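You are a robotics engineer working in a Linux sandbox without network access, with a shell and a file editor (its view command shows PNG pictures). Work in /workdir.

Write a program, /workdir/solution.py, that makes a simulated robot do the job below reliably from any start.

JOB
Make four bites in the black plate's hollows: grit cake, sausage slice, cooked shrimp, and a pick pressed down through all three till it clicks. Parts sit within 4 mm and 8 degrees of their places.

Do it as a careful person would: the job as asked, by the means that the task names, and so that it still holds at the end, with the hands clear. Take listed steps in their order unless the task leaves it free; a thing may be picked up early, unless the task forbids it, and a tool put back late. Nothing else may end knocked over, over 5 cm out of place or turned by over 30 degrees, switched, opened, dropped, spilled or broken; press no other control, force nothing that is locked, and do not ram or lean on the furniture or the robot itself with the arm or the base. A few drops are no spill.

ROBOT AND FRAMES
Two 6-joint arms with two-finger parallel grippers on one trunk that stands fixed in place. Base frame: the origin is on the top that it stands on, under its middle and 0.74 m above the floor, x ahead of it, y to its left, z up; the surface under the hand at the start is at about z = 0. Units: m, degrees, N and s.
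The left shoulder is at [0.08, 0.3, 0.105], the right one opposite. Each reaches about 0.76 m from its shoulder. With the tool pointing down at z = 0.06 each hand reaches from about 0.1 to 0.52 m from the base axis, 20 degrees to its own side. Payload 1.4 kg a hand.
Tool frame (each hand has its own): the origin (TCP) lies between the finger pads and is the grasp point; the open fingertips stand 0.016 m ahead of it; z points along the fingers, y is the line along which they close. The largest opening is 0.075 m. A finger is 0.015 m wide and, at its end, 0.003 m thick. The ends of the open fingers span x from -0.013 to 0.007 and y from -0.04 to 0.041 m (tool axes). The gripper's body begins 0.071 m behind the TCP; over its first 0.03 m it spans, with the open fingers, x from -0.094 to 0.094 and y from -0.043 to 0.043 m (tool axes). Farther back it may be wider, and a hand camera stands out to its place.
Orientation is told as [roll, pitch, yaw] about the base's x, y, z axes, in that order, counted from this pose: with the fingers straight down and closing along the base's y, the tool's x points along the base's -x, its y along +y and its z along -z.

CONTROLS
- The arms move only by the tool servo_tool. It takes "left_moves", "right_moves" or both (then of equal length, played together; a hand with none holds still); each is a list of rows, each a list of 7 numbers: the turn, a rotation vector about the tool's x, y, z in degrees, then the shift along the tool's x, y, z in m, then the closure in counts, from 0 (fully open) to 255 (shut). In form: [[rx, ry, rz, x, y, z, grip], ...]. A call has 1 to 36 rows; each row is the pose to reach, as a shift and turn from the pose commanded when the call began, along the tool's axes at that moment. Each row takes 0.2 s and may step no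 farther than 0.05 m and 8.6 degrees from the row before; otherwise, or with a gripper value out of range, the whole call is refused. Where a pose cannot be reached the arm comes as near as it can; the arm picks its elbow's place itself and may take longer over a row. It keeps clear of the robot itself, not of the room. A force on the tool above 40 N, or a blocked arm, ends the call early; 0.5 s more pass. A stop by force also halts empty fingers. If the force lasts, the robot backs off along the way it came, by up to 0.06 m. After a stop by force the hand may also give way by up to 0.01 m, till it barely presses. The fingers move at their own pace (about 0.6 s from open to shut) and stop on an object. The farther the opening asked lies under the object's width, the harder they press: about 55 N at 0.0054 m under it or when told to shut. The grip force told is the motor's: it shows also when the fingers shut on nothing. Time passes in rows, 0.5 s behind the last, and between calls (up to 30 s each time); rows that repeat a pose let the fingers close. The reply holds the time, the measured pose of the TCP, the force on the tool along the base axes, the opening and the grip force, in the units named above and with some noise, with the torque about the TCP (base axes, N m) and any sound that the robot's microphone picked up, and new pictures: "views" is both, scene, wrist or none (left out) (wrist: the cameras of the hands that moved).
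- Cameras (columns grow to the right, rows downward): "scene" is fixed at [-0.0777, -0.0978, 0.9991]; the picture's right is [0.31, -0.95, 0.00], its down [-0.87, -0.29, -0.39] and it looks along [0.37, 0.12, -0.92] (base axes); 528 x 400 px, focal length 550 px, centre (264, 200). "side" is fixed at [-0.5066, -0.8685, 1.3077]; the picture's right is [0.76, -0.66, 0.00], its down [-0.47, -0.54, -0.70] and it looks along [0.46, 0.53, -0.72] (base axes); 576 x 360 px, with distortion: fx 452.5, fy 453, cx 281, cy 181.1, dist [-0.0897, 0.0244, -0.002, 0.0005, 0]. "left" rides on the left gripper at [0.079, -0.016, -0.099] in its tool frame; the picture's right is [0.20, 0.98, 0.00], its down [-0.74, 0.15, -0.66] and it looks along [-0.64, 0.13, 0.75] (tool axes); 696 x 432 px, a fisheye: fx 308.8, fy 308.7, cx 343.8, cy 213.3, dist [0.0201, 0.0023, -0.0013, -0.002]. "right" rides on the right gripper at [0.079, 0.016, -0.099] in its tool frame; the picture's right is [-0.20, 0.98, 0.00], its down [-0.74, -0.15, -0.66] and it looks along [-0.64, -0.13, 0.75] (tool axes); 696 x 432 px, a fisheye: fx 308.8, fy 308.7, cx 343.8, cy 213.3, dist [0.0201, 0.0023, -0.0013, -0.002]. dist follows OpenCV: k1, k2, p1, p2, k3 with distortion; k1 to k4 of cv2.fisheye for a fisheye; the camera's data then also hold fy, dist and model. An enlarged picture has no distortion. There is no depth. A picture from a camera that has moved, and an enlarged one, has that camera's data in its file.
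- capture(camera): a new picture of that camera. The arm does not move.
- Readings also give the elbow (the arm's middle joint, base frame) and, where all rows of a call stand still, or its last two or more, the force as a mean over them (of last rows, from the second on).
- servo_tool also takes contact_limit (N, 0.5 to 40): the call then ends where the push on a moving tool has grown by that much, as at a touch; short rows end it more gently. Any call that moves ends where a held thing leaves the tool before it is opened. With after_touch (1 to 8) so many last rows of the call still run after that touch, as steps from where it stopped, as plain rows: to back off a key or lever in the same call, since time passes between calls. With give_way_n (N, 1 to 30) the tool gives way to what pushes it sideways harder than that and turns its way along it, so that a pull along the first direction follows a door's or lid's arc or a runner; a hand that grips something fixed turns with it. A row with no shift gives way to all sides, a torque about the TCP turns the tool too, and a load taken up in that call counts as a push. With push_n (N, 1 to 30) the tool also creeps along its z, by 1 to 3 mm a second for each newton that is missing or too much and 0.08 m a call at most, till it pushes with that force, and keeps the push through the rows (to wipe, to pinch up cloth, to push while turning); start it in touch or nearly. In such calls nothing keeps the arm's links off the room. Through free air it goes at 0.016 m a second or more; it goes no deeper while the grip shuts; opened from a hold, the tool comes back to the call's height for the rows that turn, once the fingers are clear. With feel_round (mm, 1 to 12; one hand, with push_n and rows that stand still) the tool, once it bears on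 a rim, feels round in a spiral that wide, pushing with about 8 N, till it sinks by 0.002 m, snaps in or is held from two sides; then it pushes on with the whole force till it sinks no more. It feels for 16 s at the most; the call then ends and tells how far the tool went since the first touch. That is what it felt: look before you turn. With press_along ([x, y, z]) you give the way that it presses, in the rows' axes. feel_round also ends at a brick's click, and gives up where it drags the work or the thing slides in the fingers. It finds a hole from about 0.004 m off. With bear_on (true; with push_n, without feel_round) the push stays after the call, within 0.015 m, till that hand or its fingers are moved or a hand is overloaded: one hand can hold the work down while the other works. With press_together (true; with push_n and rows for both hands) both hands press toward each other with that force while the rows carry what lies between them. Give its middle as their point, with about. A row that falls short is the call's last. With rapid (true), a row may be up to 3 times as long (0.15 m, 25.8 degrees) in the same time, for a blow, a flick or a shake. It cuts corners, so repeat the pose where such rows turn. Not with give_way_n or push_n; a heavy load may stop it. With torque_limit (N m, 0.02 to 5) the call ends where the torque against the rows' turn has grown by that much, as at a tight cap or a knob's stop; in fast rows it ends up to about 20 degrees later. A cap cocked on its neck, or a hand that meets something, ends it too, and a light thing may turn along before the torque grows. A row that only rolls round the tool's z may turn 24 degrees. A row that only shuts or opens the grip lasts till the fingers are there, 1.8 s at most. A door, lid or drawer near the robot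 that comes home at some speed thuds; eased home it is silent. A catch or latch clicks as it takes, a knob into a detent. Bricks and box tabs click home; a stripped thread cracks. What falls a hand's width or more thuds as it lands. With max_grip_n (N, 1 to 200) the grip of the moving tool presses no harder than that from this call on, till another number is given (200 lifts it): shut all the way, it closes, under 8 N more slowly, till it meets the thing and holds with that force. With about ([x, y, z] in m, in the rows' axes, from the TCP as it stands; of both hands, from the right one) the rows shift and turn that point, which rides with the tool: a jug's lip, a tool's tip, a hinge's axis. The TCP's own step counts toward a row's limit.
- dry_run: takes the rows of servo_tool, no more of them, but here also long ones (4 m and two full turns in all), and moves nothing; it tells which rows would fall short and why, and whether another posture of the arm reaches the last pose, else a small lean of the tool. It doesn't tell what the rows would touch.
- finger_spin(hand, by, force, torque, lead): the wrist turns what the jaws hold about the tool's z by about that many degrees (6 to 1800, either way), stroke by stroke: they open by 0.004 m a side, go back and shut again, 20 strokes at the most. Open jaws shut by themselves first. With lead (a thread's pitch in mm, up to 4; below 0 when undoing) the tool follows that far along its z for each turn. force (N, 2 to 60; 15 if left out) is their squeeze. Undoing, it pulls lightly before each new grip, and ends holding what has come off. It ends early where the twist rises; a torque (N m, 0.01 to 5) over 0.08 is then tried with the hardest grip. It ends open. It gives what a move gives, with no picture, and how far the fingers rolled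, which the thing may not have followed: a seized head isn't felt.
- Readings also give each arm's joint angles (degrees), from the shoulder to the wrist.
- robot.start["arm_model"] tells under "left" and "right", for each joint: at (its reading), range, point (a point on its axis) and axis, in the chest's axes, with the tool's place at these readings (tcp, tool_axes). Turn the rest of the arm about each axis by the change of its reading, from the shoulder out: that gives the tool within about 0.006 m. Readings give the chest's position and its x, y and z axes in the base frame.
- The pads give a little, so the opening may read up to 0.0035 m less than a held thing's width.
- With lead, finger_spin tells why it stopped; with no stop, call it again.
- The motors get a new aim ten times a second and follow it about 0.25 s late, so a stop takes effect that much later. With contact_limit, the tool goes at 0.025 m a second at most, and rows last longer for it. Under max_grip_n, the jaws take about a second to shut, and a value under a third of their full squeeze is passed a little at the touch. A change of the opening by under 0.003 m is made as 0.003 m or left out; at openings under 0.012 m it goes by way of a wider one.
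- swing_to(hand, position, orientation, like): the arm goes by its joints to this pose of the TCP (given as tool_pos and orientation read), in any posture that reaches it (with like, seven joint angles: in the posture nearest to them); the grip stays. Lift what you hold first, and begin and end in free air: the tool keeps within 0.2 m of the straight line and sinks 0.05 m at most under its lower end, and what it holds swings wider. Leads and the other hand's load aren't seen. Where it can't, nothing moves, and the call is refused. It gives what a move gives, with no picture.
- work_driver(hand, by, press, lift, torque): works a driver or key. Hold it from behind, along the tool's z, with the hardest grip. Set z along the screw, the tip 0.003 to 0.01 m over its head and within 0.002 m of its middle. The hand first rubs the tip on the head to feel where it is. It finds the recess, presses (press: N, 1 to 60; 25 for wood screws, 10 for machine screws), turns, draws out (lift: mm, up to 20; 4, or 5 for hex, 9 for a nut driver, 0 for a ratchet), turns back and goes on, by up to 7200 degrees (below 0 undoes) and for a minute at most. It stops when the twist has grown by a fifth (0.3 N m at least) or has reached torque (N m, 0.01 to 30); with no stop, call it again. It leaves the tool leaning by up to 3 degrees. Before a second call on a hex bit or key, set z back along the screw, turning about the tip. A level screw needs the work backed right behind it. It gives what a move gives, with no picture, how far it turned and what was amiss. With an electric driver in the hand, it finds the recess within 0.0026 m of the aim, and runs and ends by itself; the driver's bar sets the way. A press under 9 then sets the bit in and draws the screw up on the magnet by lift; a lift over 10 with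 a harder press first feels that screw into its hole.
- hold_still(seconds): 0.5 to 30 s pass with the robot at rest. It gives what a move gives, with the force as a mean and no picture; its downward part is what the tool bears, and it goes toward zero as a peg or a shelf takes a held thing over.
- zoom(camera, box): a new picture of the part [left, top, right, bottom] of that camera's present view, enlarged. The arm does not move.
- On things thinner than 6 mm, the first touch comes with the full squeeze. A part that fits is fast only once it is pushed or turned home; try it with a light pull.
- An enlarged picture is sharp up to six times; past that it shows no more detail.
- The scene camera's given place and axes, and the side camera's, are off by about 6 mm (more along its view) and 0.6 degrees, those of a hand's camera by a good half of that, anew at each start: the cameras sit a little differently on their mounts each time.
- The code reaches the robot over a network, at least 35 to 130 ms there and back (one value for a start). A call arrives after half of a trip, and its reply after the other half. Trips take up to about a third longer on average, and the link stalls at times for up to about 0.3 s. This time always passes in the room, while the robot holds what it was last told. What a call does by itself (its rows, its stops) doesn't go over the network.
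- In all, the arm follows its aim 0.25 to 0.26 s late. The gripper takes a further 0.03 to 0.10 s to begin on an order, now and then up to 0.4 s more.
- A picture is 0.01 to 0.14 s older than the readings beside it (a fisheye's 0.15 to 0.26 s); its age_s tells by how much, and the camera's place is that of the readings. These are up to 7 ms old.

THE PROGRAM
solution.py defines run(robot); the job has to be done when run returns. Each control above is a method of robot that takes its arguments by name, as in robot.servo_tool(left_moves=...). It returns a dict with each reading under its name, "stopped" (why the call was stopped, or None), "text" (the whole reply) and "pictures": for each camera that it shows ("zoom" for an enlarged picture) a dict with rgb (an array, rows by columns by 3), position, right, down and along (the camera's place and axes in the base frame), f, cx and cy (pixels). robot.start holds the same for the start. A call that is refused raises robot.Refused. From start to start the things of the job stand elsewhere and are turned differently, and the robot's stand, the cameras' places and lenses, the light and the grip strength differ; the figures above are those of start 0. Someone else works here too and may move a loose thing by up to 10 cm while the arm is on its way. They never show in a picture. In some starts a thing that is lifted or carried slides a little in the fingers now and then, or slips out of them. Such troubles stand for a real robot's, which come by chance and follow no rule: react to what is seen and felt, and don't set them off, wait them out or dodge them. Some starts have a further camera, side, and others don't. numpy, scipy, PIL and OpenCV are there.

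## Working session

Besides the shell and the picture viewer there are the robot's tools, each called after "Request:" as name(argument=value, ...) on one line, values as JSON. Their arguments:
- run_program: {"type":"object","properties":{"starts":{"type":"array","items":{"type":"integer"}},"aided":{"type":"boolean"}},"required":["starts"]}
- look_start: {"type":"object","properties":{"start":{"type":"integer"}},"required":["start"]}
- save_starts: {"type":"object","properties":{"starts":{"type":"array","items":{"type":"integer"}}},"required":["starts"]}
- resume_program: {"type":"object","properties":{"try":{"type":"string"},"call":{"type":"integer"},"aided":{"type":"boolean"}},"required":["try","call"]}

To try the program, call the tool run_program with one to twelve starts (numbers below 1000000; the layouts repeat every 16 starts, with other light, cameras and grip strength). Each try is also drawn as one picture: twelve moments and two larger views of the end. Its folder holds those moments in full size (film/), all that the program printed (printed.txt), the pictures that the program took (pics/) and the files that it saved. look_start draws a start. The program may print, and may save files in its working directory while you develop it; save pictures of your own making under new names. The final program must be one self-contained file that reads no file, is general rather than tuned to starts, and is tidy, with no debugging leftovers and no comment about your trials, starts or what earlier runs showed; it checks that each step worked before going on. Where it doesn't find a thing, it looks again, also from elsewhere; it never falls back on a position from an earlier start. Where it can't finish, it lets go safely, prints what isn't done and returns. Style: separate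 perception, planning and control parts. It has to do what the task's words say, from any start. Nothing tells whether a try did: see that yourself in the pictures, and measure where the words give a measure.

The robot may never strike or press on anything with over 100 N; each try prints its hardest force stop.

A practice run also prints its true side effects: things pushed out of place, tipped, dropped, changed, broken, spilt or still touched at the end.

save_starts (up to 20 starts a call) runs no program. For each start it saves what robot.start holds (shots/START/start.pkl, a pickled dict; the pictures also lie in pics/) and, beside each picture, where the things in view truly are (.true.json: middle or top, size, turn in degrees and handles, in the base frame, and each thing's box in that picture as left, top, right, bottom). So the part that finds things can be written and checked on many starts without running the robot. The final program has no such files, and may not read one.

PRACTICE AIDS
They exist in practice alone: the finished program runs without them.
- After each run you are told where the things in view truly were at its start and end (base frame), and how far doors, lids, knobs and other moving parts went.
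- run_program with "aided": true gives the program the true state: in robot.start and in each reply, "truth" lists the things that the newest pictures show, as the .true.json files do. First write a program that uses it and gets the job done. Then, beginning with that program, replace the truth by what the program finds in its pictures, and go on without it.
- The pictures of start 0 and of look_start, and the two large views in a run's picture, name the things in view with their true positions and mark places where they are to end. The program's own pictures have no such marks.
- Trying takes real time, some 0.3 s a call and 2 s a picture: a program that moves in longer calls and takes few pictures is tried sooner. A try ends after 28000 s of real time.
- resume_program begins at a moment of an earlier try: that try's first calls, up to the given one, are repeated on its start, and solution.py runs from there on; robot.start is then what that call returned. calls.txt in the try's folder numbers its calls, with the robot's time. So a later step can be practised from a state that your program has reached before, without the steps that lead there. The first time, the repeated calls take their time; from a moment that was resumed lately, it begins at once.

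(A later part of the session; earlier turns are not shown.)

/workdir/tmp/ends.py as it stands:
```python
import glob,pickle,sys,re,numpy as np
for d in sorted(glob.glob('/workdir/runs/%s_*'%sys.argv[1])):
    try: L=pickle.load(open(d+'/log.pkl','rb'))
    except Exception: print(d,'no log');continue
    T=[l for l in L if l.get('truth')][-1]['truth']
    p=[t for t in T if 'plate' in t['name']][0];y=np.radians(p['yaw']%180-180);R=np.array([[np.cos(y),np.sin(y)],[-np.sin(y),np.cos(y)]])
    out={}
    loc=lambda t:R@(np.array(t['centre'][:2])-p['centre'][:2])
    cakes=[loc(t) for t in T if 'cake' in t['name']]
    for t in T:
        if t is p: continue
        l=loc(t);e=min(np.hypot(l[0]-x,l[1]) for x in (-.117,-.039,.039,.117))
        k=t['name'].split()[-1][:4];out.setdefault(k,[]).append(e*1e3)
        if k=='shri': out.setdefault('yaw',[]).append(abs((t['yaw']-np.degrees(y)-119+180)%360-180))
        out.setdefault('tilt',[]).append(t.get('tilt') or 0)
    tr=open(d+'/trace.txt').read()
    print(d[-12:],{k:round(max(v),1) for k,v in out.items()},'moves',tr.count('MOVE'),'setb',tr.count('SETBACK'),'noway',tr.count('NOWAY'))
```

Request:
run_program(starts=[139,59,200,201,202,203,204,205,206,207,208,209], aided=true)

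```text
start 139: the program ran to its end; ended at 904 s after 646 calls; force stops 0; side effects: none; picture: runs/082_start139/film.png
truly, at the start (base frame, m): long stoneware plate middle [0.297, -0.121, 0.006], turned -91.0 degrees; grit cake middle [0.072, 0.121, 0.01], turned 5.0 degrees; sausage slice middle [0.257, 0.2, 0.005], turned 128.0 degrees; cooked shrimp middle [0.474, 0.054, 0.011], turned -89.0 degrees; grit cake middle [0.465, 0.225, 0.01], turned -17.0 degrees; sausage slice middle [0.363, 0.315, 0.005], turned -137.0 degrees; cooked shrimp middle [0.462, -0.023, 0.011], turned 1.0 degrees; grit cake middle [0.188, -0.139, 0.01], turned -38.0 degrees; sausage slice middle [0.132, -0.38, 0.005], turned 30.0 degrees; cooked shrimp middle [0.449, -0.099, 0.011], turned 116.0 degrees; grit cake middle [0.169, 0.206, 0.01], turned 176.0 degrees; sausage slice middle [0.43, -0.505, 0.005], turned 161.0 degrees; cooked shrimp middle [0.435, -0.176, 0.011], turned -169.0 degrees; bamboo pick middle [0.243, -0.406, 0.044], turned -88.0 degrees; bamboo pick middle [0.289, -0.404, 0.044], turned -88.0 degrees; bamboo pick middle [0.335, -0.403, 0.044], turned -88.0 degrees
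truly, at the end (base frame, m): long stoneware plate middle [0.297, -0.121, 0.006], turned -91.0 degrees; grit cake middle [0.298, -0.082, 0.017], turned 3.0 degrees; sausage slice middle [0.298, -0.082, 0.032], turned 90.0 degrees; cooked shrimp middle [0.298, -0.083, 0.044], turned 27.0 degrees; grit cake middle [0.297, -0.161, 0.017], turned -69.0 degrees; sausage slice middle [0.3, -0.003, 0.032], turned -145.0 degrees; cooked shrimp middle [0.295, -0.24, 0.044], turned 27.0 degrees; grit cake middle [0.295, -0.239, 0.017], turned -75.0 degrees; sausage slice middle [0.295, -0.238, 0.032], turned 92.0 degrees; cooked shrimp middle [0.296, -0.162, 0.044], turned 26.0 degrees; grit cake middle [0.3, -0.004, 0.017], turned 128.0 degrees; sausage slice middle [0.296, -0.161, 0.032], turned 7.0 degrees; cooked shrimp middle [0.299, -0.004, 0.044], turned 26.0 degrees; bamboo pick middle [0.298, -0.082, 0.05], turned -19.0 degrees; bamboo pick middle [0.297, -0.161, 0.05], turned -41.0 degrees; bamboo pick middle [0.3, -0.004, 0.05], turned -26.0 degrees
Setback: a sausage slice is no longer where it was.
  !! 315 428.6 servo_tool [] stopped in row 3 (left hand): the held thing left the tool; 
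  !! 497 691.2 servo_tool [] stopped in row 3 (left hand): the held thing left the tool; 
  !! 528 740.8 servo_tool [] stopped in row 3 (right hand): the held thing left the tool;
Bite 1: done.
Bite 2: done.
Bite 3: done.
Bite 4: done.
calls 646 clock 900.8 real 1137 cpu 56

start 59: the program ran to its end; ended at 1177 s after 820 calls; force stops 0; side effects: none; picture: runs/082_start59/film.png
truly, at the start (base frame, m): long stoneware plate middle [0.297, -0.121, 0.006], turned -91.0 degrees; grit cake middle [0.072, 0.121, 0.01], turned 5.0 degrees; sausage slice middle [0.257, 0.2, 0.005], turned 128.0 degrees; cooked shrimp middle [0.474, 0.054, 0.011], turned -89.0 degrees; grit cake middle [0.465, 0.225, 0.01], turned -17.0 degrees; sausage slice middle [0.363, 0.315, 0.005], turned -137.0 degrees; cooked shrimp middle [0.462, -0.023, 0.011], turned 1.0 degrees; grit cake middle [0.188, -0.139, 0.01], turned -38.0 degrees; sausage slice middle [0.132, -0.38, 0.005], turned 30.0 degrees; cooked shrimp middle [0.449, -0.099, 0.011], turned 116.0 degrees; grit cake middle [0.169, 0.206, 0.01], turned 176.0 degrees; sausage slice middle [0.43, -0.505, 0.005], turned 161.0 degrees; cooked shrimp middle [0.435, -0.176, 0.011], turned -169.0 degrees; bamboo pick middle [0.243, -0.406, 0.044], turned -88.0 degrees; bamboo pick middle [0.289, -0.404, 0.044], turned -88.0 degrees; bamboo pick middle [0.335, -0.403, 0.044], turned -88.0 degrees
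truly, at the end (base frame, m): long stoneware plate middle [0.297, -0.121, 0.006], turned -91.0 degrees; grit cake middle [0.299, -0.082, 0.017], turned 3.0 degrees; sausage slice middle [0.298, -0.082, 0.032], turned 90.0 degrees; cooked shrimp middle [0.3, -0.082, 0.044], turned 28.0 degrees; grit cake middle [0.296, -0.161, 0.017], turned -69.0 degrees; sausage slice middle [0.3, -0.004, 0.032], turned -143.0 degrees; cooked shrimp middle [0.295, -0.239, 0.044], turned 27.0 degrees; grit cake middle [0.295, -0.24, 0.017], turned -70.0 degrees; sausage slice middle [0.294, -0.24, 0.032], turned 98.0 degrees; cooked shrimp middle [0.296, -0.161, 0.044], turned 27.0 degrees; grit cake middle [0.301, -0.005, 0.017], turned 134.0 degrees; sausage slice middle [0.296, -0.16, 0.032], turned 160.0 degrees; cooked shrimp middle [0.3, -0.005, 0.044], turned 27.0 degrees; bamboo pick middle [0.296, -0.161, 0.05], turned -44.0 degrees; bamboo pick middle [0.299, -0.082, 0.05], turned -28.0 degrees; bamboo pick middle [0.295, -0.24, 0.05], turned -168.0 degrees
  !! 199 289.8 servo_tool [] stopped in row 3 (left hand): the held thing left the tool; 
  !! 233 343.7 servo_tool [] stopped in row 3 (right hand): the held thing left the tool;
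Setback: the fingers did not close on a sausage slice.
Setback: a sausage slice is no longer where it was.
  !! 470 654.1 servo_tool [] stopped in row 3 (right hand): the held thing left the tool;
  !! 600 844.5 servo_tool [] stopped in row 3 (right hand): the held thing left the tool;
  !! 628 882.8 servo_tool [] stopped in row 3 (right hand): the held thing left the tool;
  !! 657 921.3 servo_tool [] stopped in row 3 (right hand): the held thing left the tool;
Bite 1: done.
Bite 2: done.
Bite 3: done.
Bite 4: done.
calls 820 clock 1173.8 real 1479 cpu 76

start 200: the program ran to its end; ended at 801 s after 588 calls; force stops 0; side effects: none; picture: runs/082_start200/film.png
truly, at the start (base frame, m): long stoneware plate middle [0.27, 0.046, 0.006], turned -91.0 degrees; grit cake middle [0.179, 0.139, 0.01], turned -91.0 degrees; sausage slice middle [0.107, 0.18, 0.005], turned -83.0 degrees; cooked shrimp middle [0.414, 0.187, 0.011], turned -76.0 degrees; grit cake middle [0.385, 0.37, 0.01], turned -55.0 degrees; sausage slice middle [0.53, 0.321, 0.005], turned -72.0 degrees; cooked shrimp middle [0.42, 0.109, 0.011], turned 14.0 degrees; grit cake middle [0.308, 0.275, 0.01], turned 75.0 degrees; sausage slice middle [0.322, -0.314, 0.005], turned -175.0 degrees; cooked shrimp middle [0.424, 0.033, 0.011], turned 129.0 degrees; grit cake middle [0.222, 0.263, 0.01], turned 120.0 degrees; sausage slice middle [0.11, 0.059, 0.005], turned 126.0 degrees; cooked shrimp middle [0.428, -0.046, 0.011], turned -156.0 degrees; bamboo pick middle [0.272, -0.162, 0.044], turned -99.0 degrees; bamboo pick middle [0.317, -0.169, 0.044], turned -99.0 degrees; bamboo pick middle [0.362, -0.176, 0.044], turned -99.0 degrees
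truly, at the end (base frame, m): long stoneware plate middle [0.27, 0.046, 0.006], turned -91.0 degrees; grit cake middle [0.271, 0.085, 0.017], turned -89.0 degrees; sausage slice middle [0.273, 0.162, 0.032], turned -76.0 degrees; cooked shrimp middle [0.272, 0.085, 0.044], turned 28.0 degrees; grit cake middle [0.27, 0.007, 0.017], turned -123.0 degrees; sausage slice middle [0.271, 0.086, 0.032], turned 168.0 degrees; cooked shrimp middle [0.273, 0.162, 0.044], turned 27.0 degrees; grit cake middle [0.273, 0.162, 0.017], turned 46.0 degrees; sausage slice middle [0.27, 0.006, 0.032], turned -125.0 degrees; cooked shrimp middle [0.269, -0.073, 0.044], turned 29.0 degrees; grit cake middle [0.27, -0.071, 0.017], turned 143.0 degrees; sausage slice middle [0.27, -0.071, 0.032], turned 119.0 degrees; cooked shrimp middle [0.271, 0.005, 0.044], turned 27.0 degrees; bamboo pick middle [0.273, 0.162, 0.05], turned -63.0 degrees; bamboo pick middle [0.271, 0.085, 0.05], turned -66.0 degrees; bamboo pick middle [0.27, -0.071, 0.05], turned -72.0 degrees
  !! 209 271.8 servo_tool [] stopped in row 3 (left hand): the held thing left the tool; 
  !! 395 528.0 servo_tool [] stopped in row 3 (left hand): the held thing left the tool; 
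  !! 460 623.4 servo_tool [] stopped in row 3 (right hand): the held thing left the tool;
Bite 1: done.
Bite 2: done.
Bite 3: done.
Bite 4: done.
calls 588 clock 798.3 real 1058 cpu 45

start 201: the program ran to its end; ended at 782 s after 559 calls; force stops 0; side effects: none; picture: runs/082_start201/film.png
truly, at the start (base frame, m): long stoneware plate middle [0.315, 0.142, 0.006], turned -93.0 degrees; grit cake middle [0.268, 0.388, 0.01], turned 85.0 degrees; sausage slice middle [0.413, 0.363, 0.005], turned -118.0 degrees; cooked shrimp middle [0.429, 0.212, 0.011], turned -76.0 degrees; grit cake middle [0.319, 0.482, 0.01], turned -4.0 degrees; sausage slice middle [0.602, 0.391, 0.005], turned 36.0 degrees; cooked shrimp middle [0.435, 0.134, 0.011], turned 14.0 degrees; grit cake middle [0.129, 0.176, 0.01], turned 35.0 degrees; sausage slice middle [0.214, 0.035, 0.005], turned 49.0 degrees; cooked shrimp middle [0.44, 0.058, 0.011], turned 129.0 degrees; grit cake middle [0.214, 0.483, 0.01], turned 110.0 degrees; sausage slice middle [0.458, -0.263, 0.005], turned -138.0 degrees; cooked shrimp middle [0.444, -0.021, 0.011], turned -156.0 degrees; bamboo pick middle [0.266, -0.138, 0.044], turned -81.0 degrees; bamboo pick middle [0.311, -0.131, 0.044], turned -81.0 degrees; bamboo pick middle [0.357, -0.124, 0.044], turned -81.0 degrees
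truly, at the end (base frame, m): long stoneware plate middle [0.315, 0.142, 0.006], turned -93.0 degrees; grit cake middle [0.32, 0.26, 0.017], turned 57.0 degrees; sausage slice middle [0.317, 0.182, 0.032], turned -172.0 degrees; cooked shrimp middle [0.319, 0.183, 0.044], turned 26.0 degrees; grit cake middle [0.311, 0.025, 0.017], turned -83.0 degrees; sausage slice middle [0.321, 0.26, 0.032], turned -8.0 degrees; cooked shrimp middle [0.323, 0.259, 0.044], turned 26.0 degrees; grit cake middle [0.315, 0.101, 0.017], turned 26.0 degrees; sausage slice middle [0.315, 0.102, 0.032], turned 69.0 degrees; cooked shrimp middle [0.31, 0.024, 0.044], turned 27.0 degrees; grit cake middle [0.317, 0.182, 0.017], turned 17.0 degrees; sausage slice middle [0.311, 0.025, 0.032], turned -96.0 degrees; cooked shrimp middle [0.316, 0.103, 0.044], turned 27.0 degrees; bamboo pick middle [0.317, 0.182, 0.05], turned -40.0 degrees; bamboo pick middle [0.32, 0.26, 0.05], turned -21.0 degrees; bamboo pick middle [0.311, 0.025, 0.05], turned -58.0 degrees
  !! 179 246.6 servo_tool [] stopped in row 3 (left hand): the held thing left the tool; 
  !! 205 282.0 servo_tool [] stopped in row 3 (left hand): the held thing left the tool; 
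  !! 336 459.0 servo_tool [] stopped in row 3 (right hand): the held thing left the tool;
  !! 365 503.7 servo_tool [] stopped in row 3 (left hand): the held thing left the tool; 
Bite 1: done.
Bite 2: done.
Bite 3: done.
Bite 4: done.
calls 559 clock 778.5 real 1027 cpu 44

start 202: the program ran to its end; ended at 890 s after 636 calls; force stops 0; side effects: none; picture: runs/082_start202/film.png
truly, at the start (base frame, m): long stoneware plate middle [0.312, 0.102, 0.006], turned -91.0 degrees; grit cake middle [0.12, 0.061, 0.01], turned -157.0 degrees; sausage slice middle [0.499, 0.37, 0.005], turned 165.0 degrees; cooked shrimp middle [0.435, 0.238, 0.011], turned -72.0 degrees; grit cake middle [0.608, 0.382, 0.01], turned -63.0 degrees; sausage slice middle [0.373, 0.441, 0.005], turned 173.0 degrees; cooked shrimp middle [0.448, 0.161, 0.011], turned 18.0 degrees; grit cake middle [0.207, 0.198, 0.01], turned -53.0 degrees; sausage slice middle [0.137, -0.172, 0.005], turned 26.0 degrees; cooked shrimp middle [0.458, 0.085, 0.011], turned 133.0 degrees; grit cake middle [0.305, 0.363, 0.01], turned -21.0 degrees; sausage slice middle [0.182, -0.04, 0.005], turned 154.0 degrees; cooked shrimp middle [0.469, 0.008, 0.011], turned -152.0 degrees; bamboo pick middle [0.36, -0.175, 0.044], turned -79.0 degrees; bamboo pick middle [0.405, -0.166, 0.044], turned -79.0 degrees; bamboo pick middle [0.45, -0.157, 0.044], turned -79.0 degrees
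truly, at the end (base frame, m): long stoneware plate middle [0.312, 0.102, 0.006], turned -91.0 degrees; grit cake middle [0.312, 0.142, 0.017], turned -112.0 degrees; sausage slice middle [0.315, 0.219, 0.032], turned 122.0 degrees; cooked shrimp middle [0.312, 0.143, 0.044], turned 29.0 degrees; grit cake middle [0.311, -0.015, 0.017], turned -66.0 degrees; sausage slice middle [0.313, 0.143, 0.032], turned 112.0 degrees; cooked shrimp middle [0.312, 0.062, 0.044], turned 27.0 degrees; grit cake middle [0.311, 0.062, 0.017], turned -81.0 degrees; sausage slice middle [0.31, -0.014, 0.032], turned 43.0 degrees; cooked shrimp middle [0.316, 0.219, 0.044], turned 28.0 degrees; grit cake middle [0.315, 0.22, 0.017], turned -52.0 degrees; sausage slice middle [0.311, 0.062, 0.032], turned -178.0 degrees; cooked shrimp middle [0.312, -0.015, 0.044], turned 28.0 degrees; bamboo pick middle [0.315, 0.22, 0.05], turned -40.0 degrees; bamboo pick middle [0.311, 0.062, 0.05], turned -47.0 degrees; bamboo pick middle [0.311, -0.015, 0.05], turned -52.0 degrees
  !! 269 367.6 servo_tool [] stopped in row 3 (left hand): the held thing left the tool; 
  !! 421 581.4 servo_tool [] stopped in row 3 (left hand): the held thing left the tool; 
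  !! 448 616.8 servo_tool [] stopped in row 3 (left hand): the held thing left the tool; 
Bite 1: done.
Bite 2: done.
Bite 3: done.
Bite 4: done.
calls 636 clock 886.8 real 1132 cpu 47

start 203: the program ran to its end; ended at 879 s after 587 calls; force stops 0; side effects: none; picture: runs/082_start203/film.png
truly, at the start (base frame, m): long stoneware plate middle [0.297, -0.121, 0.006], turned -91.0 degrees; grit cake middle [0.072, 0.121, 0.01], turned 5.0 degrees; sausage slice middle [0.257, 0.2, 0.005], turned 128.0 degrees; cooked shrimp middle [0.474, 0.054, 0.011], turned -89.0 degrees; grit cake middle [0.465, 0.225, 0.01], turned -17.0 degrees; sausage slice middle [0.363, 0.315, 0.005], turned -137.0 degrees; cooked shrimp middle [0.462, -0.023, 0.011], turned 1.0 degrees; grit cake middle [0.188, -0.139, 0.01], turned -38.0 degrees; sausage slice middle [0.132, -0.38, 0.005], turned 30.0 degrees; cooked shrimp middle [0.449, -0.099, 0.011], turned 116.0 degrees; grit cake middle [0.169, 0.206, 0.01], turned 176.0 degrees; sausage slice middle [0.43, -0.505, 0.005], turned 161.0 degrees; cooked shrimp middle [0.435, -0.176, 0.011], turned -169.0 degrees; bamboo pick middle [0.243, -0.406, 0.044], turned -88.0 degrees; bamboo pick middle [0.289, -0.404, 0.044], turned -88.0 degrees; bamboo pick middle [0.335, -0.403, 0.044], turned -88.0 degrees
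truly, at the end (base frame, m): long stoneware plate middle [0.297, -0.121, 0.006], turned -91.0 degrees; grit cake middle [0.299, -0.082, 0.017], turned 1.0 degrees; sausage slice middle [0.299, -0.082, 0.032], turned 89.0 degrees; cooked shrimp middle [0.301, -0.006, 0.044], turned 29.0 degrees; grit cake middle [0.296, -0.161, 0.017], turned -65.0 degrees; sausage slice middle [0.3, -0.005, 0.032], turned -154.0 degrees; cooked shrimp middle [0.295, -0.239, 0.044], turned 28.0 degrees; grit cake middle [0.294, -0.239, 0.017], turned -69.0 degrees; sausage slice middle [0.294, -0.238, 0.032], turned 88.0 degrees; cooked shrimp middle [0.296, -0.162, 0.044], turned 27.0 degrees; grit cake middle [0.301, -0.005, 0.017], turned 128.0 degrees; sausage slice middle [0.296, -0.161, 0.032], turned -146.0 degrees; cooked shrimp middle [0.3, -0.082, 0.044], turned 27.0 degrees; bamboo pick middle [0.301, -0.005, 0.05], turned -5.0 degrees; bamboo pick middle [0.294, -0.239, 0.05], turned -50.0 degrees; bamboo pick middle [0.299, -0.082, 0.05], turned -32.0 degrees
  !! 359 539.8 servo_tool [] stopped in row 3 (right hand): the held thing left the tool;
Bite 1: done.
Bite 2: done.
Bite 3: done.
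Bite 4: done.
calls 587 clock 875.3 real 1140 cpu 48

start 204: the program ran to its end; ended at 852 s after 586 calls; force stops 0; side effects: none; picture: runs/082_start204/film.png
truly, at the start (base frame, m): long stoneware plate middle [0.201, 0.051, 0.006], turned 122.0 degrees; grit cake middle [0.201, 0.282, 0.01], turned -52.0 degrees; sausage slice middle [0.524, 0.362, 0.005], turned 37.0 degrees; cooked shrimp middle [0.445, 0.225, 0.011], turned -82.0 degrees; grit cake middle [0.4, 0.477, 0.01], turned -151.0 degrees; sausage slice middle [0.282, 0.459, 0.005], turned 41.0 degrees; cooked shrimp middle [0.444, 0.147, 0.011], turned 8.0 degrees; grit cake middle [0.376, 0.344, 0.01], turned 67.0 degrees; sausage slice middle [0.528, -0.187, 0.005], turned -36.0 degrees; cooked shrimp middle [0.44, 0.07, 0.011], turned 123.0 degrees; grit cake middle [0.601, 0.357, 0.01], turned -169.0 degrees; sausage slice middle [0.172, -0.156, 0.005], turned -130.0 degrees; cooked shrimp middle [0.437, -0.008, 0.011], turned -162.0 degrees; bamboo pick middle [0.311, -0.186, 0.044], turned -89.0 degrees; bamboo pick middle [0.357, -0.186, 0.044], turned -89.0 degrees; bamboo pick middle [0.403, -0.185, 0.044], turned -89.0 degrees
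truly, at the end (base frame, m): long stoneware plate middle [0.201, 0.051, 0.006], turned 122.0 degrees; grit cake middle [0.263, -0.048, 0.017], turned -137.0 degrees; sausage slice middle [0.18, 0.084, 0.032], turned -90.0 degrees; cooked shrimp middle [0.141, 0.149, 0.044], turned 57.0 degrees; grit cake middle [0.221, 0.017, 0.017], turned 133.0 degrees; sausage slice middle [0.14, 0.151, 0.032], turned -52.0 degrees; cooked shrimp middle [0.262, -0.049, 0.044], turned 60.0 degrees; grit cake middle [0.18, 0.084, 0.017], turned -4.0 degrees; sausage slice middle [0.221, 0.018, 0.032], turned -36.0 degrees; cooked shrimp middle [0.222, 0.016, 0.044], turned 61.0 degrees; grit cake middle [0.14, 0.15, 0.017], turned 11.0 degrees; sausage slice middle [0.262, -0.049, 0.032], turned -115.0 degrees; cooked shrimp middle [0.179, 0.082, 0.044], turned 60.0 degrees; bamboo pick middle [0.14, 0.15, 0.05], turned -63.0 degrees; bamboo pick middle [0.18, 0.084, 0.05], turned -20.0 degrees; bamboo pick middle [0.221, 0.017, 0.05], turned -26.0 degrees
  !! 212 314.8 servo_tool [] stopped in row 3 (left hand): the held thing left the tool; 
  !! 237 347.9 servo_tool [] stopped in row 3 (left hand): the held thing left the tool; 
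Setback: a sausage slice is no longer where it was.
  !! 380 547.8 servo_tool [] stopped in row 3 (right hand): the held thing left the tool;
  !! 409 592.4 servo_tool [] stopped in row 3 (left hand): the held thing left the tool; 
  !! 437 631.8 servo_tool [] stopped in row 3 (left hand): the held thing left the tool; 
Bite 1: done.
Bite 2: done.
Bite 3: done.
Bite 4: done.
calls 586 clock 849.2 real 1111 cpu 52

start 205: the program ran to its end; ended at 820 s after 589 calls; force stops 0; side effects: none; picture: runs/082_start205/film.png
truly, at the start (base frame, m): long stoneware plate middle [0.291, -0.115, 0.006], turned -86.0 degrees; grit cake middle [0.2, 0.246, 0.01], turned -44.0 degrees; sausage slice middle [0.308, 0.132, 0.005], turned 93.0 degrees; cooked shrimp middle [0.445, 0.098, 0.011], turned -76.0 degrees; grit cake middle [0.111, 0.131, 0.01], turned -89.0 degrees; sausage slice middle [0.409, 0.255, 0.005], turned 70.0 degrees; cooked shrimp middle [0.452, 0.02, 0.011], turned 14.0 degrees; grit cake middle [0.202, 0.147, 0.01], turned 37.0 degrees; sausage slice middle [0.235, -0.38, 0.005], turned -64.0 degrees; cooked shrimp middle [0.457, -0.057, 0.011], turned 129.0 degrees; grit cake middle [0.481, 0.328, 0.01], turned 83.0 degrees; sausage slice middle [0.176, -0.067, 0.005], turned 162.0 degrees; cooked shrimp middle [0.462, -0.135, 0.011], turned -156.0 degrees; bamboo pick middle [0.349, -0.361, 0.044], turned -118.0 degrees; bamboo pick middle [0.39, -0.383, 0.044], turned -118.0 degrees; bamboo pick middle [0.431, -0.404, 0.044], turned -118.0 degrees
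truly, at the end (base frame, m): long stoneware plate middle [0.291, -0.115, 0.006], turned -86.0 degrees; grit cake middle [0.284, 0.002, 0.017], turned -52.0 degrees; sausage slice middle [0.294, -0.154, 0.032], turned 63.0 degrees; cooked shrimp middle [0.287, -0.076, 0.044], turned 32.0 degrees; grit cake middle [0.299, -0.232, 0.017], turned -74.0 degrees; sausage slice middle [0.284, 0.002, 0.032], turned 41.0 degrees; cooked shrimp middle [0.299, -0.231, 0.044], turned 31.0 degrees; grit cake middle [0.294, -0.154, 0.017], turned -2.0 degrees; sausage slice middle [0.287, -0.076, 0.032], turned -89.0 degrees; cooked shrimp middle [0.294, -0.154, 0.044], turned 32.0 degrees; grit cake middle [0.288, -0.076, 0.017], turned 39.0 degrees; sausage slice middle [0.299, -0.232, 0.032], turned 122.0 degrees; cooked shrimp middle [0.284, 0.002, 0.044], turned 33.0 degrees; bamboo pick middle [0.284, 0.002, 0.05], turned -60.0 degrees; bamboo pick middle [0.294, -0.154, 0.05], turned -80.0 degrees; bamboo pick middle [0.299, -0.232, 0.05], turned -87.0 degrees
Setback: a grit cake is no longer where it was.
  !! 406 558.5 servo_tool [] stopped in row 3 (right hand): the held thing left the tool;
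  !! 465 644.2 servo_tool [] stopped in row 3 (left hand): the held thing left the tool; 
Bite 1: done.
Bite 2: done.
Bite 3: done.
Bite 4: done.
calls 589 clock 817.4 real 1044 cpu 52

start 206: the program ran to its end; ended at 837 s after 596 calls; force stops 0; side effects: none; picture: runs/082_start206/film.png
truly, at the start (base frame, m): long stoneware plate middle [0.333, 0.044, 0.006], turned -89.0 degrees; grit cake middle [0.072, 0.133, 0.01], turned 27.0 degrees; sausage slice middle [0.564, 0.268, 0.005], turned -180.0 degrees; cooked shrimp middle [0.472, 0.151, 0.011], turned -81.0 degrees; grit cake middle [0.47, 0.261, 0.01], turned 6.0 degrees; sausage slice middle [0.392, 0.323, 0.005], turned -116.0 degrees; cooked shrimp middle [0.472, 0.073, 0.011], turned 9.0 degrees; grit cake middle [0.2, 0.104, 0.01], turned 173.0 degrees; sausage slice middle [0.057, -0.119, 0.005], turned 37.0 degrees; cooked shrimp middle [0.47, -0.004, 0.011], turned 124.0 degrees; grit cake middle [0.288, 0.294, 0.01], turned -16.0 degrees; sausage slice middle [0.37, -0.352, 0.005], turned 8.0 degrees; cooked shrimp middle [0.467, -0.082, 0.011], turned -161.0 degrees; bamboo pick middle [0.252, -0.161, 0.044], turned -98.0 degrees; bamboo pick middle [0.298, -0.168, 0.044], turned -98.0 degrees; bamboo pick middle [0.343, -0.175, 0.044], turned -98.0 degrees
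truly, at the end (base frame, m): long stoneware plate middle [0.333, 0.044, 0.006], turned -89.0 degrees; grit cake middle [0.332, 0.084, 0.017], turned -25.0 degrees; sausage slice middle [0.331, 0.16, 0.032], turned -151.0 degrees; cooked shrimp middle [0.333, 0.084, 0.044], turned 30.0 degrees; grit cake middle [0.333, 0.006, 0.017], turned -25.0 degrees; sausage slice middle [0.332, 0.084, 0.032], turned -156.0 degrees; cooked shrimp middle [0.33, 0.159, 0.044], turned 29.0 degrees; grit cake middle [0.335, -0.072, 0.017], turned 146.0 degrees; sausage slice middle [0.335, -0.072, 0.032], turned 91.0 degrees; cooked shrimp middle [0.333, -0.072, 0.044], turned 28.0 degrees; grit cake middle [0.331, 0.16, 0.017], turned -95.0 degrees; sausage slice middle [0.333, 0.006, 0.032], turned 68.0 degrees; cooked shrimp middle [0.334, 0.006, 0.044], turned 29.0 degrees; bamboo pick middle [0.331, 0.16, 0.05], turned -74.0 degrees; bamboo pick middle [0.332, 0.084, 0.05], turned -78.0 degrees; bamboo pick middle [0.335, -0.072, 0.05], turned -85.0 degrees
Setback: a grit cake is no longer where it was.
  !! 260 350.1 servo_tool [] stopped in row 3 (left hand): the held thing left the tool; 
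  !! 409 567.3 servo_tool [] stopped in row 3 (left hand): the held thing left the tool; 
  !! 466 649.2 servo_tool [] stopped in row 3 (right hand): the held thing left the tool;
Bite 1: done.
Bite 2: done.
Bite 3: done.
Bite 4: done.
calls 596 clock 834.3 real 1099 cpu 55

start 207: the program ran to its end; ended at 892 s after 664 calls; force stops 0; side effects: none; picture: runs/082_start207/film.png
truly, at the start (base frame, m): long stoneware plate middle [0.205, 0.079, 0.006], turned -84.0 degrees; grit cake middle [0.065, 0.465, 0.01], turned -43.0 degrees; sausage slice middle [-0.029, 0.32, 0.005], turned -78.0 degrees; cooked shrimp middle [0.367, 0.249, 0.011], turned -85.0 degrees; grit cake middle [0.238, 0.444, 0.01], turned -86.0 degrees; sausage slice middle [0.563, 0.392, 0.005], turned -164.0 degrees; cooked shrimp middle [0.361, 0.171, 0.011], turned 5.0 degrees; grit cake middle [0.298, 0.357, 0.01], turned 32.0 degrees; sausage slice middle [0.073, 0.116, 0.005], turned -66.0 degrees; cooked shrimp middle [0.354, 0.095, 0.011], turned 120.0 degrees; grit cake middle [0.354, 0.528, 0.01], turned -81.0 degrees; sausage slice middle [0.209, -0.22, 0.005], turned 180.0 degrees; cooked shrimp middle [0.346, 0.017, 0.011], turned -165.0 degrees; bamboo pick middle [0.314, -0.183, 0.044], turned -81.0 degrees; bamboo pick middle [0.36, -0.175, 0.044], turned -81.0 degrees; bamboo pick middle [0.405, -0.168, 0.044], turned -81.0 degrees
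truly, at the end (base frame, m): long stoneware plate middle [0.205, 0.079, 0.006], turned -84.0 degrees; grit cake middle [0.202, 0.119, 0.017], turned 169.0 degrees; sausage slice middle [0.202, 0.118, 0.032], turned -86.0 degrees; cooked shrimp middle [0.21, 0.041, 0.044], turned 34.0 degrees; grit cake middle [0.218, -0.037, 0.017], turned 175.0 degrees; sausage slice middle [0.192, 0.195, 0.032], turned -62.0 degrees; cooked shrimp middle [0.192, 0.195, 0.044], turned 37.0 degrees; grit cake middle [0.209, 0.042, 0.017], turned -11.0 degrees; sausage slice middle [0.217, -0.037, 0.032], turned -80.0 degrees; cooked shrimp middle [0.201, 0.118, 0.044], turned 35.0 degrees; grit cake middle [0.191, 0.196, 0.017], turned -90.0 degrees; sausage slice middle [0.209, 0.042, 0.032], turned -120.0 degrees; cooked shrimp middle [0.218, -0.037, 0.044], turned 36.0 degrees; bamboo pick middle [0.191, 0.196, 0.05], turned -10.0 degrees; bamboo pick middle [0.209, 0.042, 0.05], turned -41.0 degrees; bamboo pick middle [0.218, -0.037, 0.05], turned -45.0 degrees
  !! 321 393.7 servo_tool [] stopped in row 3 (left hand): the held thing left the tool; 
  !! 482 634.8 servo_tool [] stopped in row 3 (left hand): the held thing left the tool; 
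  !! 508 669.4 servo_tool [] stopped in row 3 (left hand): the held thing left the tool; 
  !! 543 723.3 servo_tool [] stopped in row 3 (right hand): the held thing left the tool;
Bite 1: done.
Bite 2: done.
Bite 3: done.
Bite 4: done.
calls 664 clock 888.6 real 1184 cpu 79

start 208: the program ran to its end; ended at 906 s after 611 calls; force stops 0; side effects: none; picture: runs/082_start208/film.png
truly, at the start (base frame, m): long stoneware plate middle [0.274, 0.011, 0.006], turned -92.0 degrees; grit cake middle [0.212, 0.391, 0.01], turned 170.0 degrees; sausage slice middle [0.097, 0.176, 0.005], turned -150.0 degrees; cooked shrimp middle [0.407, 0.193, 0.011], turned -83.0 degrees; grit cake middle [0.114, 0.072, 0.01], turned 99.0 degrees; sausage slice middle [0.378, 0.432, 0.005], turned -38.0 degrees; cooked shrimp middle [0.404, 0.115, 0.011], turned 7.0 degrees; grit cake middle [0.249, 0.272, 0.01], turned -54.0 degrees; sausage slice middle [0.161, -0.103, 0.005], turned -109.0 degrees; cooked shrimp middle [0.399, 0.039, 0.011], turned 122.0 degrees; grit cake middle [-0.003, 0.154, 0.01], turned -169.0 degrees; sausage slice middle [0.157, -0.295, 0.005], turned -13.0 degrees; cooked shrimp middle [0.393, -0.04, 0.011], turned -163.0 degrees; bamboo pick middle [0.245, -0.213, 0.044], turned -123.0 degrees; bamboo pick middle [0.283, -0.238, 0.044], turned -123.0 degrees; bamboo pick middle [0.322, -0.263, 0.044], turned -123.0 degrees
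truly, at the end (base frame, m): long stoneware plate middle [0.274, 0.011, 0.006], turned -92.0 degrees; grit cake middle [0.28, 0.128, 0.017], turned 37.0 degrees; sausage slice middle [0.279, 0.128, 0.032], turned -153.0 degrees; cooked shrimp middle [0.279, 0.127, 0.044], turned 27.0 degrees; grit cake middle [0.27, -0.105, 0.017], turned 121.0 degrees; sausage slice middle [0.274, -0.027, 0.032], turned -113.0 degrees; cooked shrimp middle [0.275, -0.028, 0.044], turned 25.0 degrees; grit cake middle [0.276, 0.05, 0.017], turned -112.0 degrees; sausage slice middle [0.277, 0.05, 0.032], turned -86.0 degrees; cooked shrimp middle [0.27, -0.105, 0.044], turned 27.0 degrees; grit cake middle [0.273, -0.028, 0.017], turned -70.0 degrees; sausage slice middle [0.271, -0.106, 0.032], turned 129.0 degrees; cooked shrimp middle [0.277, 0.05, 0.044], turned 27.0 degrees; bamboo pick middle [0.273, -0.028, 0.05], turned -89.0 degrees; bamboo pick middle [0.27, -0.105, 0.05], turned -80.0 degrees; bamboo pick middle [0.276, 0.05, 0.05], turned -55.0 degrees
Setback: a grit cake is no longer where it was.
  !! 246 371.5 servo_tool [] stopped in row 3 (left hand): the held thing left the tool; 
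  !! 273 407.4 servo_tool [] stopped in row 3 (left hand): the held thing left the tool; 
  !! 404 601.8 servo_tool [] stopped in row 3 (right hand): the held thing left the tool;
  !! 460 679.8 servo_tool [] stopped in row 3 (right hand): the held thing left the tool;
Bite 1: done.
Bite 2: done.
Bite 3: done.
Bite 4: done.
calls 611 clock 902.2 real 1180 cpu 78

start 209: the program ran to its end; ended at 886 s after 639 calls; force stops 0; side effects: none; picture: runs/082_start209/film.png
truly, at the start (base frame, m): long stoneware plate middle [0.271, -0.075, 0.006], turned -92.0 degrees; grit cake middle [0.065, 0.146, 0.01], turned -45.0 degrees; sausage slice middle [0.392, 0.276, 0.005], turned -129.0 degrees; cooked shrimp middle [0.406, 0.034, 0.011], turned -75.0 degrees; grit cake middle [0.284, 0.254, 0.01], turned 34.0 degrees; sausage slice middle [0.477, 0.253, 0.005], turned -11.0 degrees; cooked shrimp middle [0.415, -0.044, 0.011], turned 15.0 degrees; grit cake middle [0.405, 0.159, 0.01], turned 113.0 degrees; sausage slice middle [0.13, -0.066, 0.005], turned -106.0 degrees; cooked shrimp middle [0.421, -0.12, 0.011], turned 130.0 degrees; grit cake middle [0.137, 0.037, 0.01], turned -50.0 degrees; sausage slice middle [0.137, -0.161, 0.005], turned -157.0 degrees; cooked shrimp middle [0.428, -0.198, 0.011], turned -155.0 degrees; bamboo pick middle [0.245, -0.339, 0.044], turned -98.0 degrees; bamboo pick middle [0.291, -0.345, 0.044], turned -98.0 degrees; bamboo pick middle [0.337, -0.352, 0.044], turned -98.0 degrees
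truly, at the end (base frame, m): long stoneware plate middle [0.271, -0.075, 0.006], turned -92.0 degrees; grit cake middle [0.269, -0.116, 0.017], turned -36.0 degrees; sausage slice middle [0.272, -0.036, 0.032], turned 178.0 degrees; cooked shrimp middle [0.273, -0.037, 0.044], turned 26.0 degrees; grit cake middle [0.275, 0.04, 0.017], turned -2.0 degrees; sausage slice middle [0.274, 0.04, 0.032], turned -63.0 degrees; cooked shrimp middle [0.267, -0.192, 0.044], turned 25.0 degrees; grit cake middle [0.273, -0.037, 0.017], turned 76.0 degrees; sausage slice middle [0.269, -0.117, 0.032], turned -88.0 degrees; cooked shrimp middle [0.269, -0.117, 0.044], turned 28.0 degrees; grit cake middle [0.267, -0.192, 0.017], turned -77.0 degrees; sausage slice middle [0.267, -0.191, 0.032], turned 166.0 degrees; cooked shrimp middle [0.273, 0.039, 0.044], turned 27.0 degrees; bamboo pick middle [0.267, -0.192, 0.05], turned -50.0 degrees; bamboo pick middle [0.273, -0.037, 0.05], turned -95.0 degrees; bamboo pick middle [0.269, -0.116, 0.05], turned -20.0 degrees
Setback: a grit cake is no longer where it was.
  !! 339 479.6 servo_tool [] stopped in row 3 (right hand): the held thing left the tool;
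  !! 485 668.8 servo_tool [] stopped in row 3 (right hand): the held thing left the tool;
Bite 1: done.
Bite 2: done.
Bite 3: done.
Bite 4: done.
calls 639 clock 883.2 real 1153 cpu 56
```

Request:
look_start(start=204)

```text
clock: 0.0
left_tool_pos: [0.3978, 0.2948, 0.114]
left_orientation: [-0.6, 0.3, 0.2]
left_ft_force: [-0.3, -0.1, 0.0]
left_wrist_torque: [-0.02, -0.02, 0.03]
left_opening: 0.0751
left_grasp_force: 0.0
left_joint angles: [0.5, 24.9, 0.0, 76.6, 78.8, 89.4, 0.7]
left_elbow: [0.1911, 0.299, 0.3439]
right_tool_pos: [0.3984, -0.2949, 0.1206]
right_orientation: [0.7, 1.2, -0.1]
right_ft_force: [-0.7, -0.1, -0.9]
right_wrist_torque: [0.0, -0.02, 0.0]
right_opening: 0.0751
right_grasp_force: 0.0
right_joint angles: [0.5, 26.0, 0.0, 73.7, 81.5, 89.3, 0.6]
right_elbow: [0.1961, -0.299, 0.342]
chest position: [-0.0001, 0.0001, 0.105]
chest axes: [[1.0, 0.0, 0.0], [0.0, 1.0, 0.0], [0.0, 0.0, 1.0]]
pictures: runs/083_start204/pics/000_scene.png, runs/083_start204/pics/000_right.png, runs/083_start204/pics/000_left.png, runs/083_start204/pics/000_side.png
```

```bash
cd /workdir && python tmp/ends.py 082; cp -r src tmp/src_ctx19a; cat src/a2_things.py
```

```text
082_start139 {'cake': np.float64(1.2), 'tilt': 0, 'slic': np.float64(1.4), 'shri': np.float64(2.0), 'yaw': np.float64(2.0), 'pick': np.float64(1.2)} moves 19 setb 1 noway 1
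082_start200 {'cake': np.float64(2.0), 'tilt': 0, 'slic': np.float64(2.0), 'shri': np.float64(2.6), 'yaw': np.float64(1.0), 'pick': np.float64(2.0)} moves 17 setb 0 noway 0
082_start201 {'cake': np.float64(2.9), 'tilt': 0, 'slic': np.float64(2.3), 'shri': np.float64(3.0), 'yaw': np.float64(1.0), 'pick': np.float64(2.1)} moves 16 setb 0 noway 0
082_start202 {'cake': np.float64(1.4), 'tilt': 0, 'slic': np.float64(2.0), 'shri': np.float64(2.1), 'yaw': np.float64(1.0), 'pick': np.float64(1.4)} moves 19 setb 0 noway 0
082_start203 {'cake': np.float64(2.2), 'tilt': 0, 'slic': np.float64(1.4), 'shri': np.float64(2.8), 'yaw': np.float64(1.0), 'pick': np.float64(2.2)} moves 16 setb 0 noway 0
082_start204 {'cake': np.float64(1.1), 'tilt': 0, 'slic': np.float64(1.3), 'shri': np.float64(2.5), 'yaw': np.float64(4.0), 'pick': np.float64(1.1)} moves 18 setb 1 noway 0
082_start205 {'cake': np.float64(1.2), 'tilt': 0, 'slic': np.float64(1.3), 'shri': np.float64(1.3), 'yaw': np.float64(2.0), 'pick': np.float64(1.2)} moves 17 setb 1 noway 0
082_start206 {'cake': np.float64(1.2), 'tilt': 0, 'slic': np.float64(1.2), 'shri': np.float64(2.3), 'yaw': np.float64(2.0), 'pick': np.float64(1.1)} moves 17 setb 1 noway 0
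082_start207 {'cake': np.float64(1.9), 'tilt': 0, 'slic': np.float64(1.8), 'shri': np.float64(1.2), 'yaw': np.float64(2.0), 'pick': np.float64(1.9)} moves 16 setb 0 noway 1
082_start208 {'cake': np.float64(1.9), 'tilt': 0, 'slic': np.float64(1.7), 'shri': np.float64(2.4), 'yaw': np.float64(2.0), 'pick': np.float64(0.9)} moves 17 setb 1 noway 0
082_start209 {'cake': np.float64(2.1), 'tilt': 0, 'slic': np.float64(3.1), 'shri': np.float64(3.6), 'yaw': np.float64(2.0), 'pick': np.float64(2.1)} moves 19 setb 1 noway 0
/082_start59 {'cake': np.float64(2.2), 'tilt': 0, 'slic': np.float64(2.2), 'shri': np.float64(2.3), 'yaw': np.float64(1.0), 'pick': np.float64(2.0)} moves 23 setb 2 noway 1


@dataclass(frozen=True)
class Kind:
    name: str
    radius: float
    height: float
    seat: float  # the height of its underside in a finished bite
    width: float  # the opening at which the fingers touch it
    force: float  # with which the fingers shut on it, in N; 0 where shutting may dent it
    clearance: float  # of the fingertips over its underside
    lift: float  # how far it goes straight up and down
    lean: float  # of the hand, where there is a choice


CAKE = Kind("grit cake", 0.026, 0.020, 0.007, 0.0495, 2.5, 0.008, 0.045, 5 * DEG)
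SAUSAGE = Kind("sausage slice", 0.021, 0.010, 0.027, 0.042, 0, 0.0025, 0.045, 5 * DEG)
SHRIMP = Kind("shrimp", 0.022, 0.015, 0.037, 0.0408, 0, 0.002, 0.045, 5 * DEG)
PICK = Kind("pick", 0.007, 0.078, 0.011, 0.013, 40, 0.059, 0.056, 15 * DEG)
KINDS = (CAKE, SAUSAGE, SHRIMP, PICK)

# The recipe card's steps: which part goes into which hollows, counted from the left.
STEPS = [(CAKE, (0, 1, 2, 3)), *[(kind, hollows) for hollows in ((0,), (1, 2, 3)) for kind in KINDS[1:]]]
SHRIMP_MIDDLE, SHRIMP_WIDTH = np.array([0.0008, 0.0019, 0]), 0.041  # between fingers that just touch it
SHRIMP_TURN = 119 * DEG  # of its open side from the plate's x, as the card draws it

PLATE_SIZE = np.array([0.324, 0.092, 0.012])
PLATE_CORNER = 0.0203
HOLLOWS = np.array([[x, 0, 0] for x in (-0.117, -0.039, 0.039, 0.117)])  # the plate's x points to the robot's right
HOLLOW_RADIUS = 0.0295
HOLE_RADIUS = 0.0033
TRAY_FLOOR, HOLDER_FLOOR = 0.004, 0.005
STANDS = {SHRIMP: (0.05, 0.0), PICK: (0.032, 0.03)}  # radius and height of the piece of tray or holder under one part
PICK_HEAD = 0.069  # its middle, from the tip
CARD_WIDTH, CARD_LENGTH, CARD_LEAN = 0.42, 0.297, 32 * DEG
WALL_BEHIND_CARD = 0.19

FULL_OPENING = 0.075
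FINGERS_DOWN = np.diag([-1.0, 1.0, -1.0])
PAD_POINT = np.array([-0.001, 0, 0.012])  # in tool axes; it meets a held part's axis


@dataclass(eq=False)
class Part:
    kind: Kind
    pose: np.ndarray
    score: float = 0.0
```

View /workdir/runs/083_start204/pics/000_scene.png

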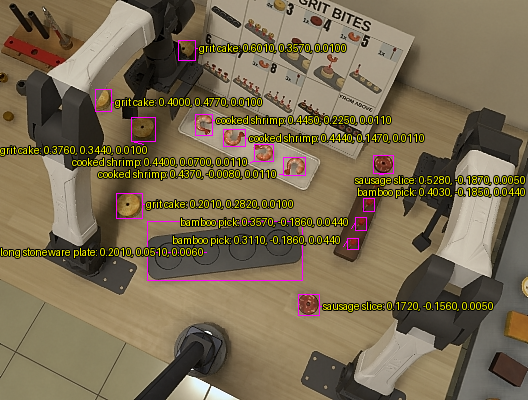

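View /workdir/runs/082_start204/film.png

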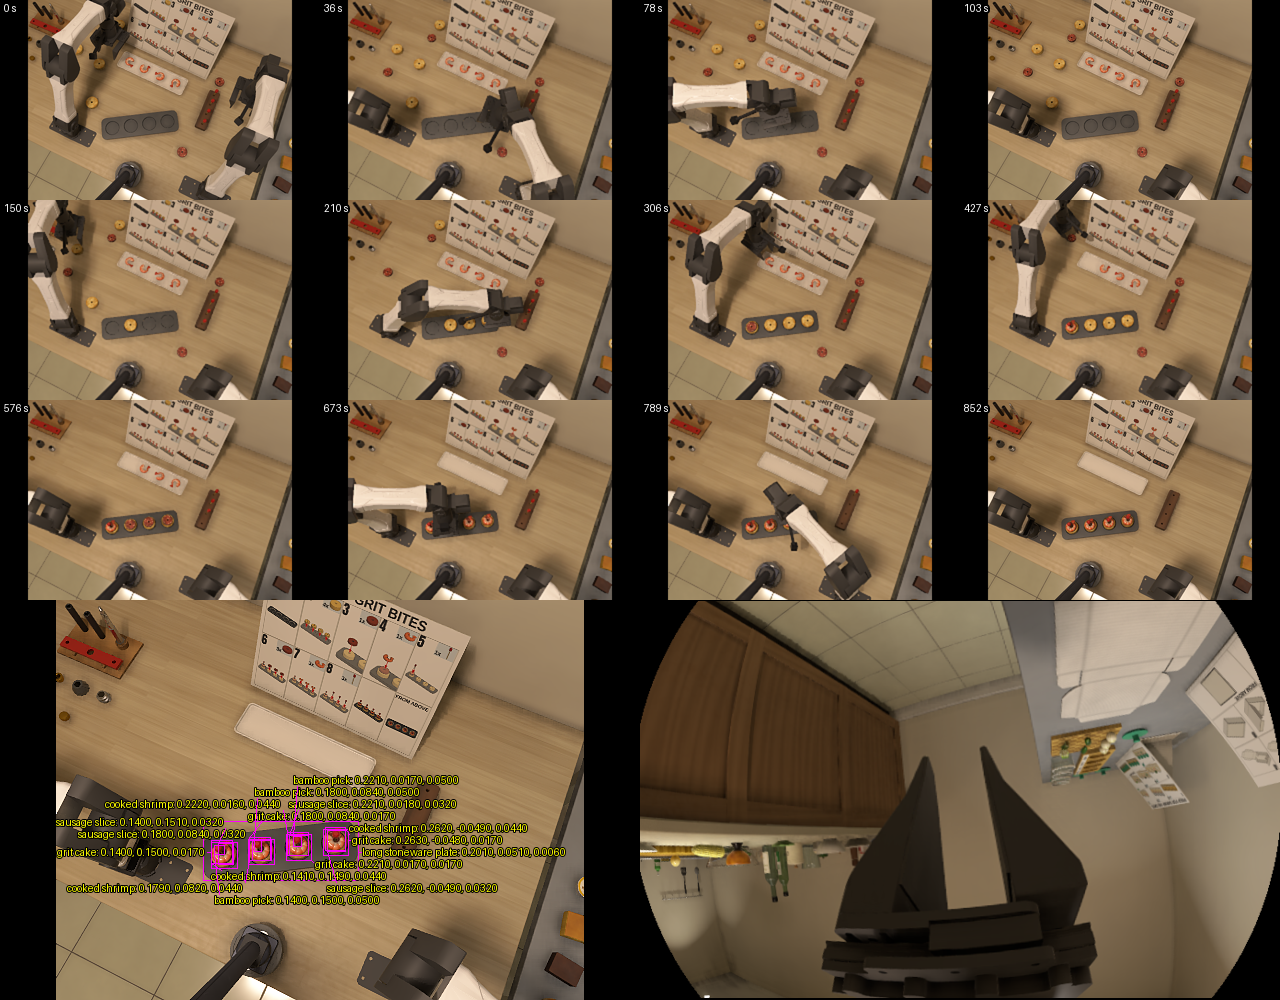

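```bash
cd /workdir && cat tmp/ends2.py; echo -----; cat tmp/ends3.py; ls runs | cut -d_ -f1 | uniq -c | tail -14
```

```text
import glob,pickle,sys,re,numpy as np
np.set_printoptions(suppress=True,precision=2,linewidth=160)
E={};H=np.array([-.117,-.039,.039,.117]);M={};V={}
for d in sorted(sum([glob.glob('/workdir/runs/%s_*'%a) for a in sys.argv[1:]],[])):
    if 'Bite 4: done' not in open(d+'/printed.txt').read(): continue
    L=pickle.load(open(d+'/log.pkl','rb'))
    T=[l for l in L if l.get('truth')][-1]['truth']
    p=[t for t in T if 'plate' in t['name']][0];y=np.radians(p['yaw']%180-180);R=np.array([[np.cos(y),np.sin(y)],[-np.sin(y),np.cos(y)]])
    for t in T:
        if t is p: continue
        l=R@(np.array(t['centre'][:2])-p['centre'][:2]);h=abs(l[0]-H).argmin()
        E.setdefault((t['name'].split()[-1][:4],h),[]).append((l-[H[h],0])*1e3)
    tr=open(d+'/trace.txt').read().split('\n')
    for i,l in enumerate(tr):
        m=re.search(r'PLACED (\w+)[\w ]*? (\d) \[(\S+) (\S+) ',l)
        if m:
            M.setdefault((m[1][:4],int(m[2])),[]).append([float(m[3]),float(m[4])])
            v=re.search(r'vs true \[(\S+) (\S+) ',tr[i-1])
            if v and m[1]!='pick': V.setdefault((m[1][:4],int(m[2])),[]).append([float(v[1]),float(v[2])])
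for name,D in (('true end',E),('own estimate when placed',M),('estimate - true',V)):
    print(name)
    for k in sorted(D):
        e=np.array(D[k]);print('  ',k[0],k[1],len(e),'mean',e.mean(0),'sd',e.std(0),'max',np.hypot(*e.T).max().round(1))
-----
import glob,pickle,sys,re,numpy as np
np.set_printoptions(suppress=True,precision=2,linewidth=160)
H=np.array([-.117,-.039,.039,.117]);rows=[]
for d in sorted(sum([glob.glob('/workdir/runs/%s_*'%a) for a in sys.argv[1:]],[])):
    if 'Bite 4: done' not in open(d+'/printed.txt').read(): continue
    L=pickle.load(open(d+'/log.pkl','rb'))
    T=[l for l in L if l.get('truth')][-1]['truth']
    p=[t for t in T if 'plate' in t['name']][0];y=np.radians(p['yaw']%180-180);R=np.array([[np.cos(y),np.sin(y)],[-np.sin(y),np.cos(y)]])
    E={};M={}
    for t in T:
        if t is p: continue
        l=R@(np.array(t['centre'][:2])-p['centre'][:2]);h=abs(l[0]-H).argmin()
        E[t['name'].split()[-1][:4],h]=(l-[H[h],0])*1e3
    for l in open(d+'/trace.txt'):
        m=re.search(r'PLACED (\w+)[\w ]*? (\d) \[(\S+) (\S+) ',l)
        if m: M[m[1][:4],int(m[2])]=np.array([float(m[3]),float(m[4])])
    for h in range(4):
        try: rows.append([E['cake',h],E['slic',h],E['shri',h],M['grit',h],M['saus',h],M['shri',h]])
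        except KeyError: pass
A=np.array(rows);print(A.shape)
for name,i in (('slice',1),('shrimp',2)):
    rel=A[:,i]-A[:,0]
    for ax in (0,1):
        X=np.c_[A[:,3+i,ax],A[:,3,ax],np.ones(len(A))]
        c,*_=np.linalg.lstsq(X,rel[:,ax],rcond=None)
        print(name,ax,'true rel mean %.2f sd %.2f'%(rel[:,ax].mean(),rel[:,ax].std()),'coef own part, own cake, const',c,'res %.2f'%(rel[:,ax]-X@c).std())
print('own sd',A[:,3:].std(0),'mean',A[:,3:].mean(0))
     12 069
     12 070
      1 071
     12 073
      5 074
      2 075
     12 076
      1 077
      3 078
     12 079
      6 080
     12 081
     12 082
      1 083
```

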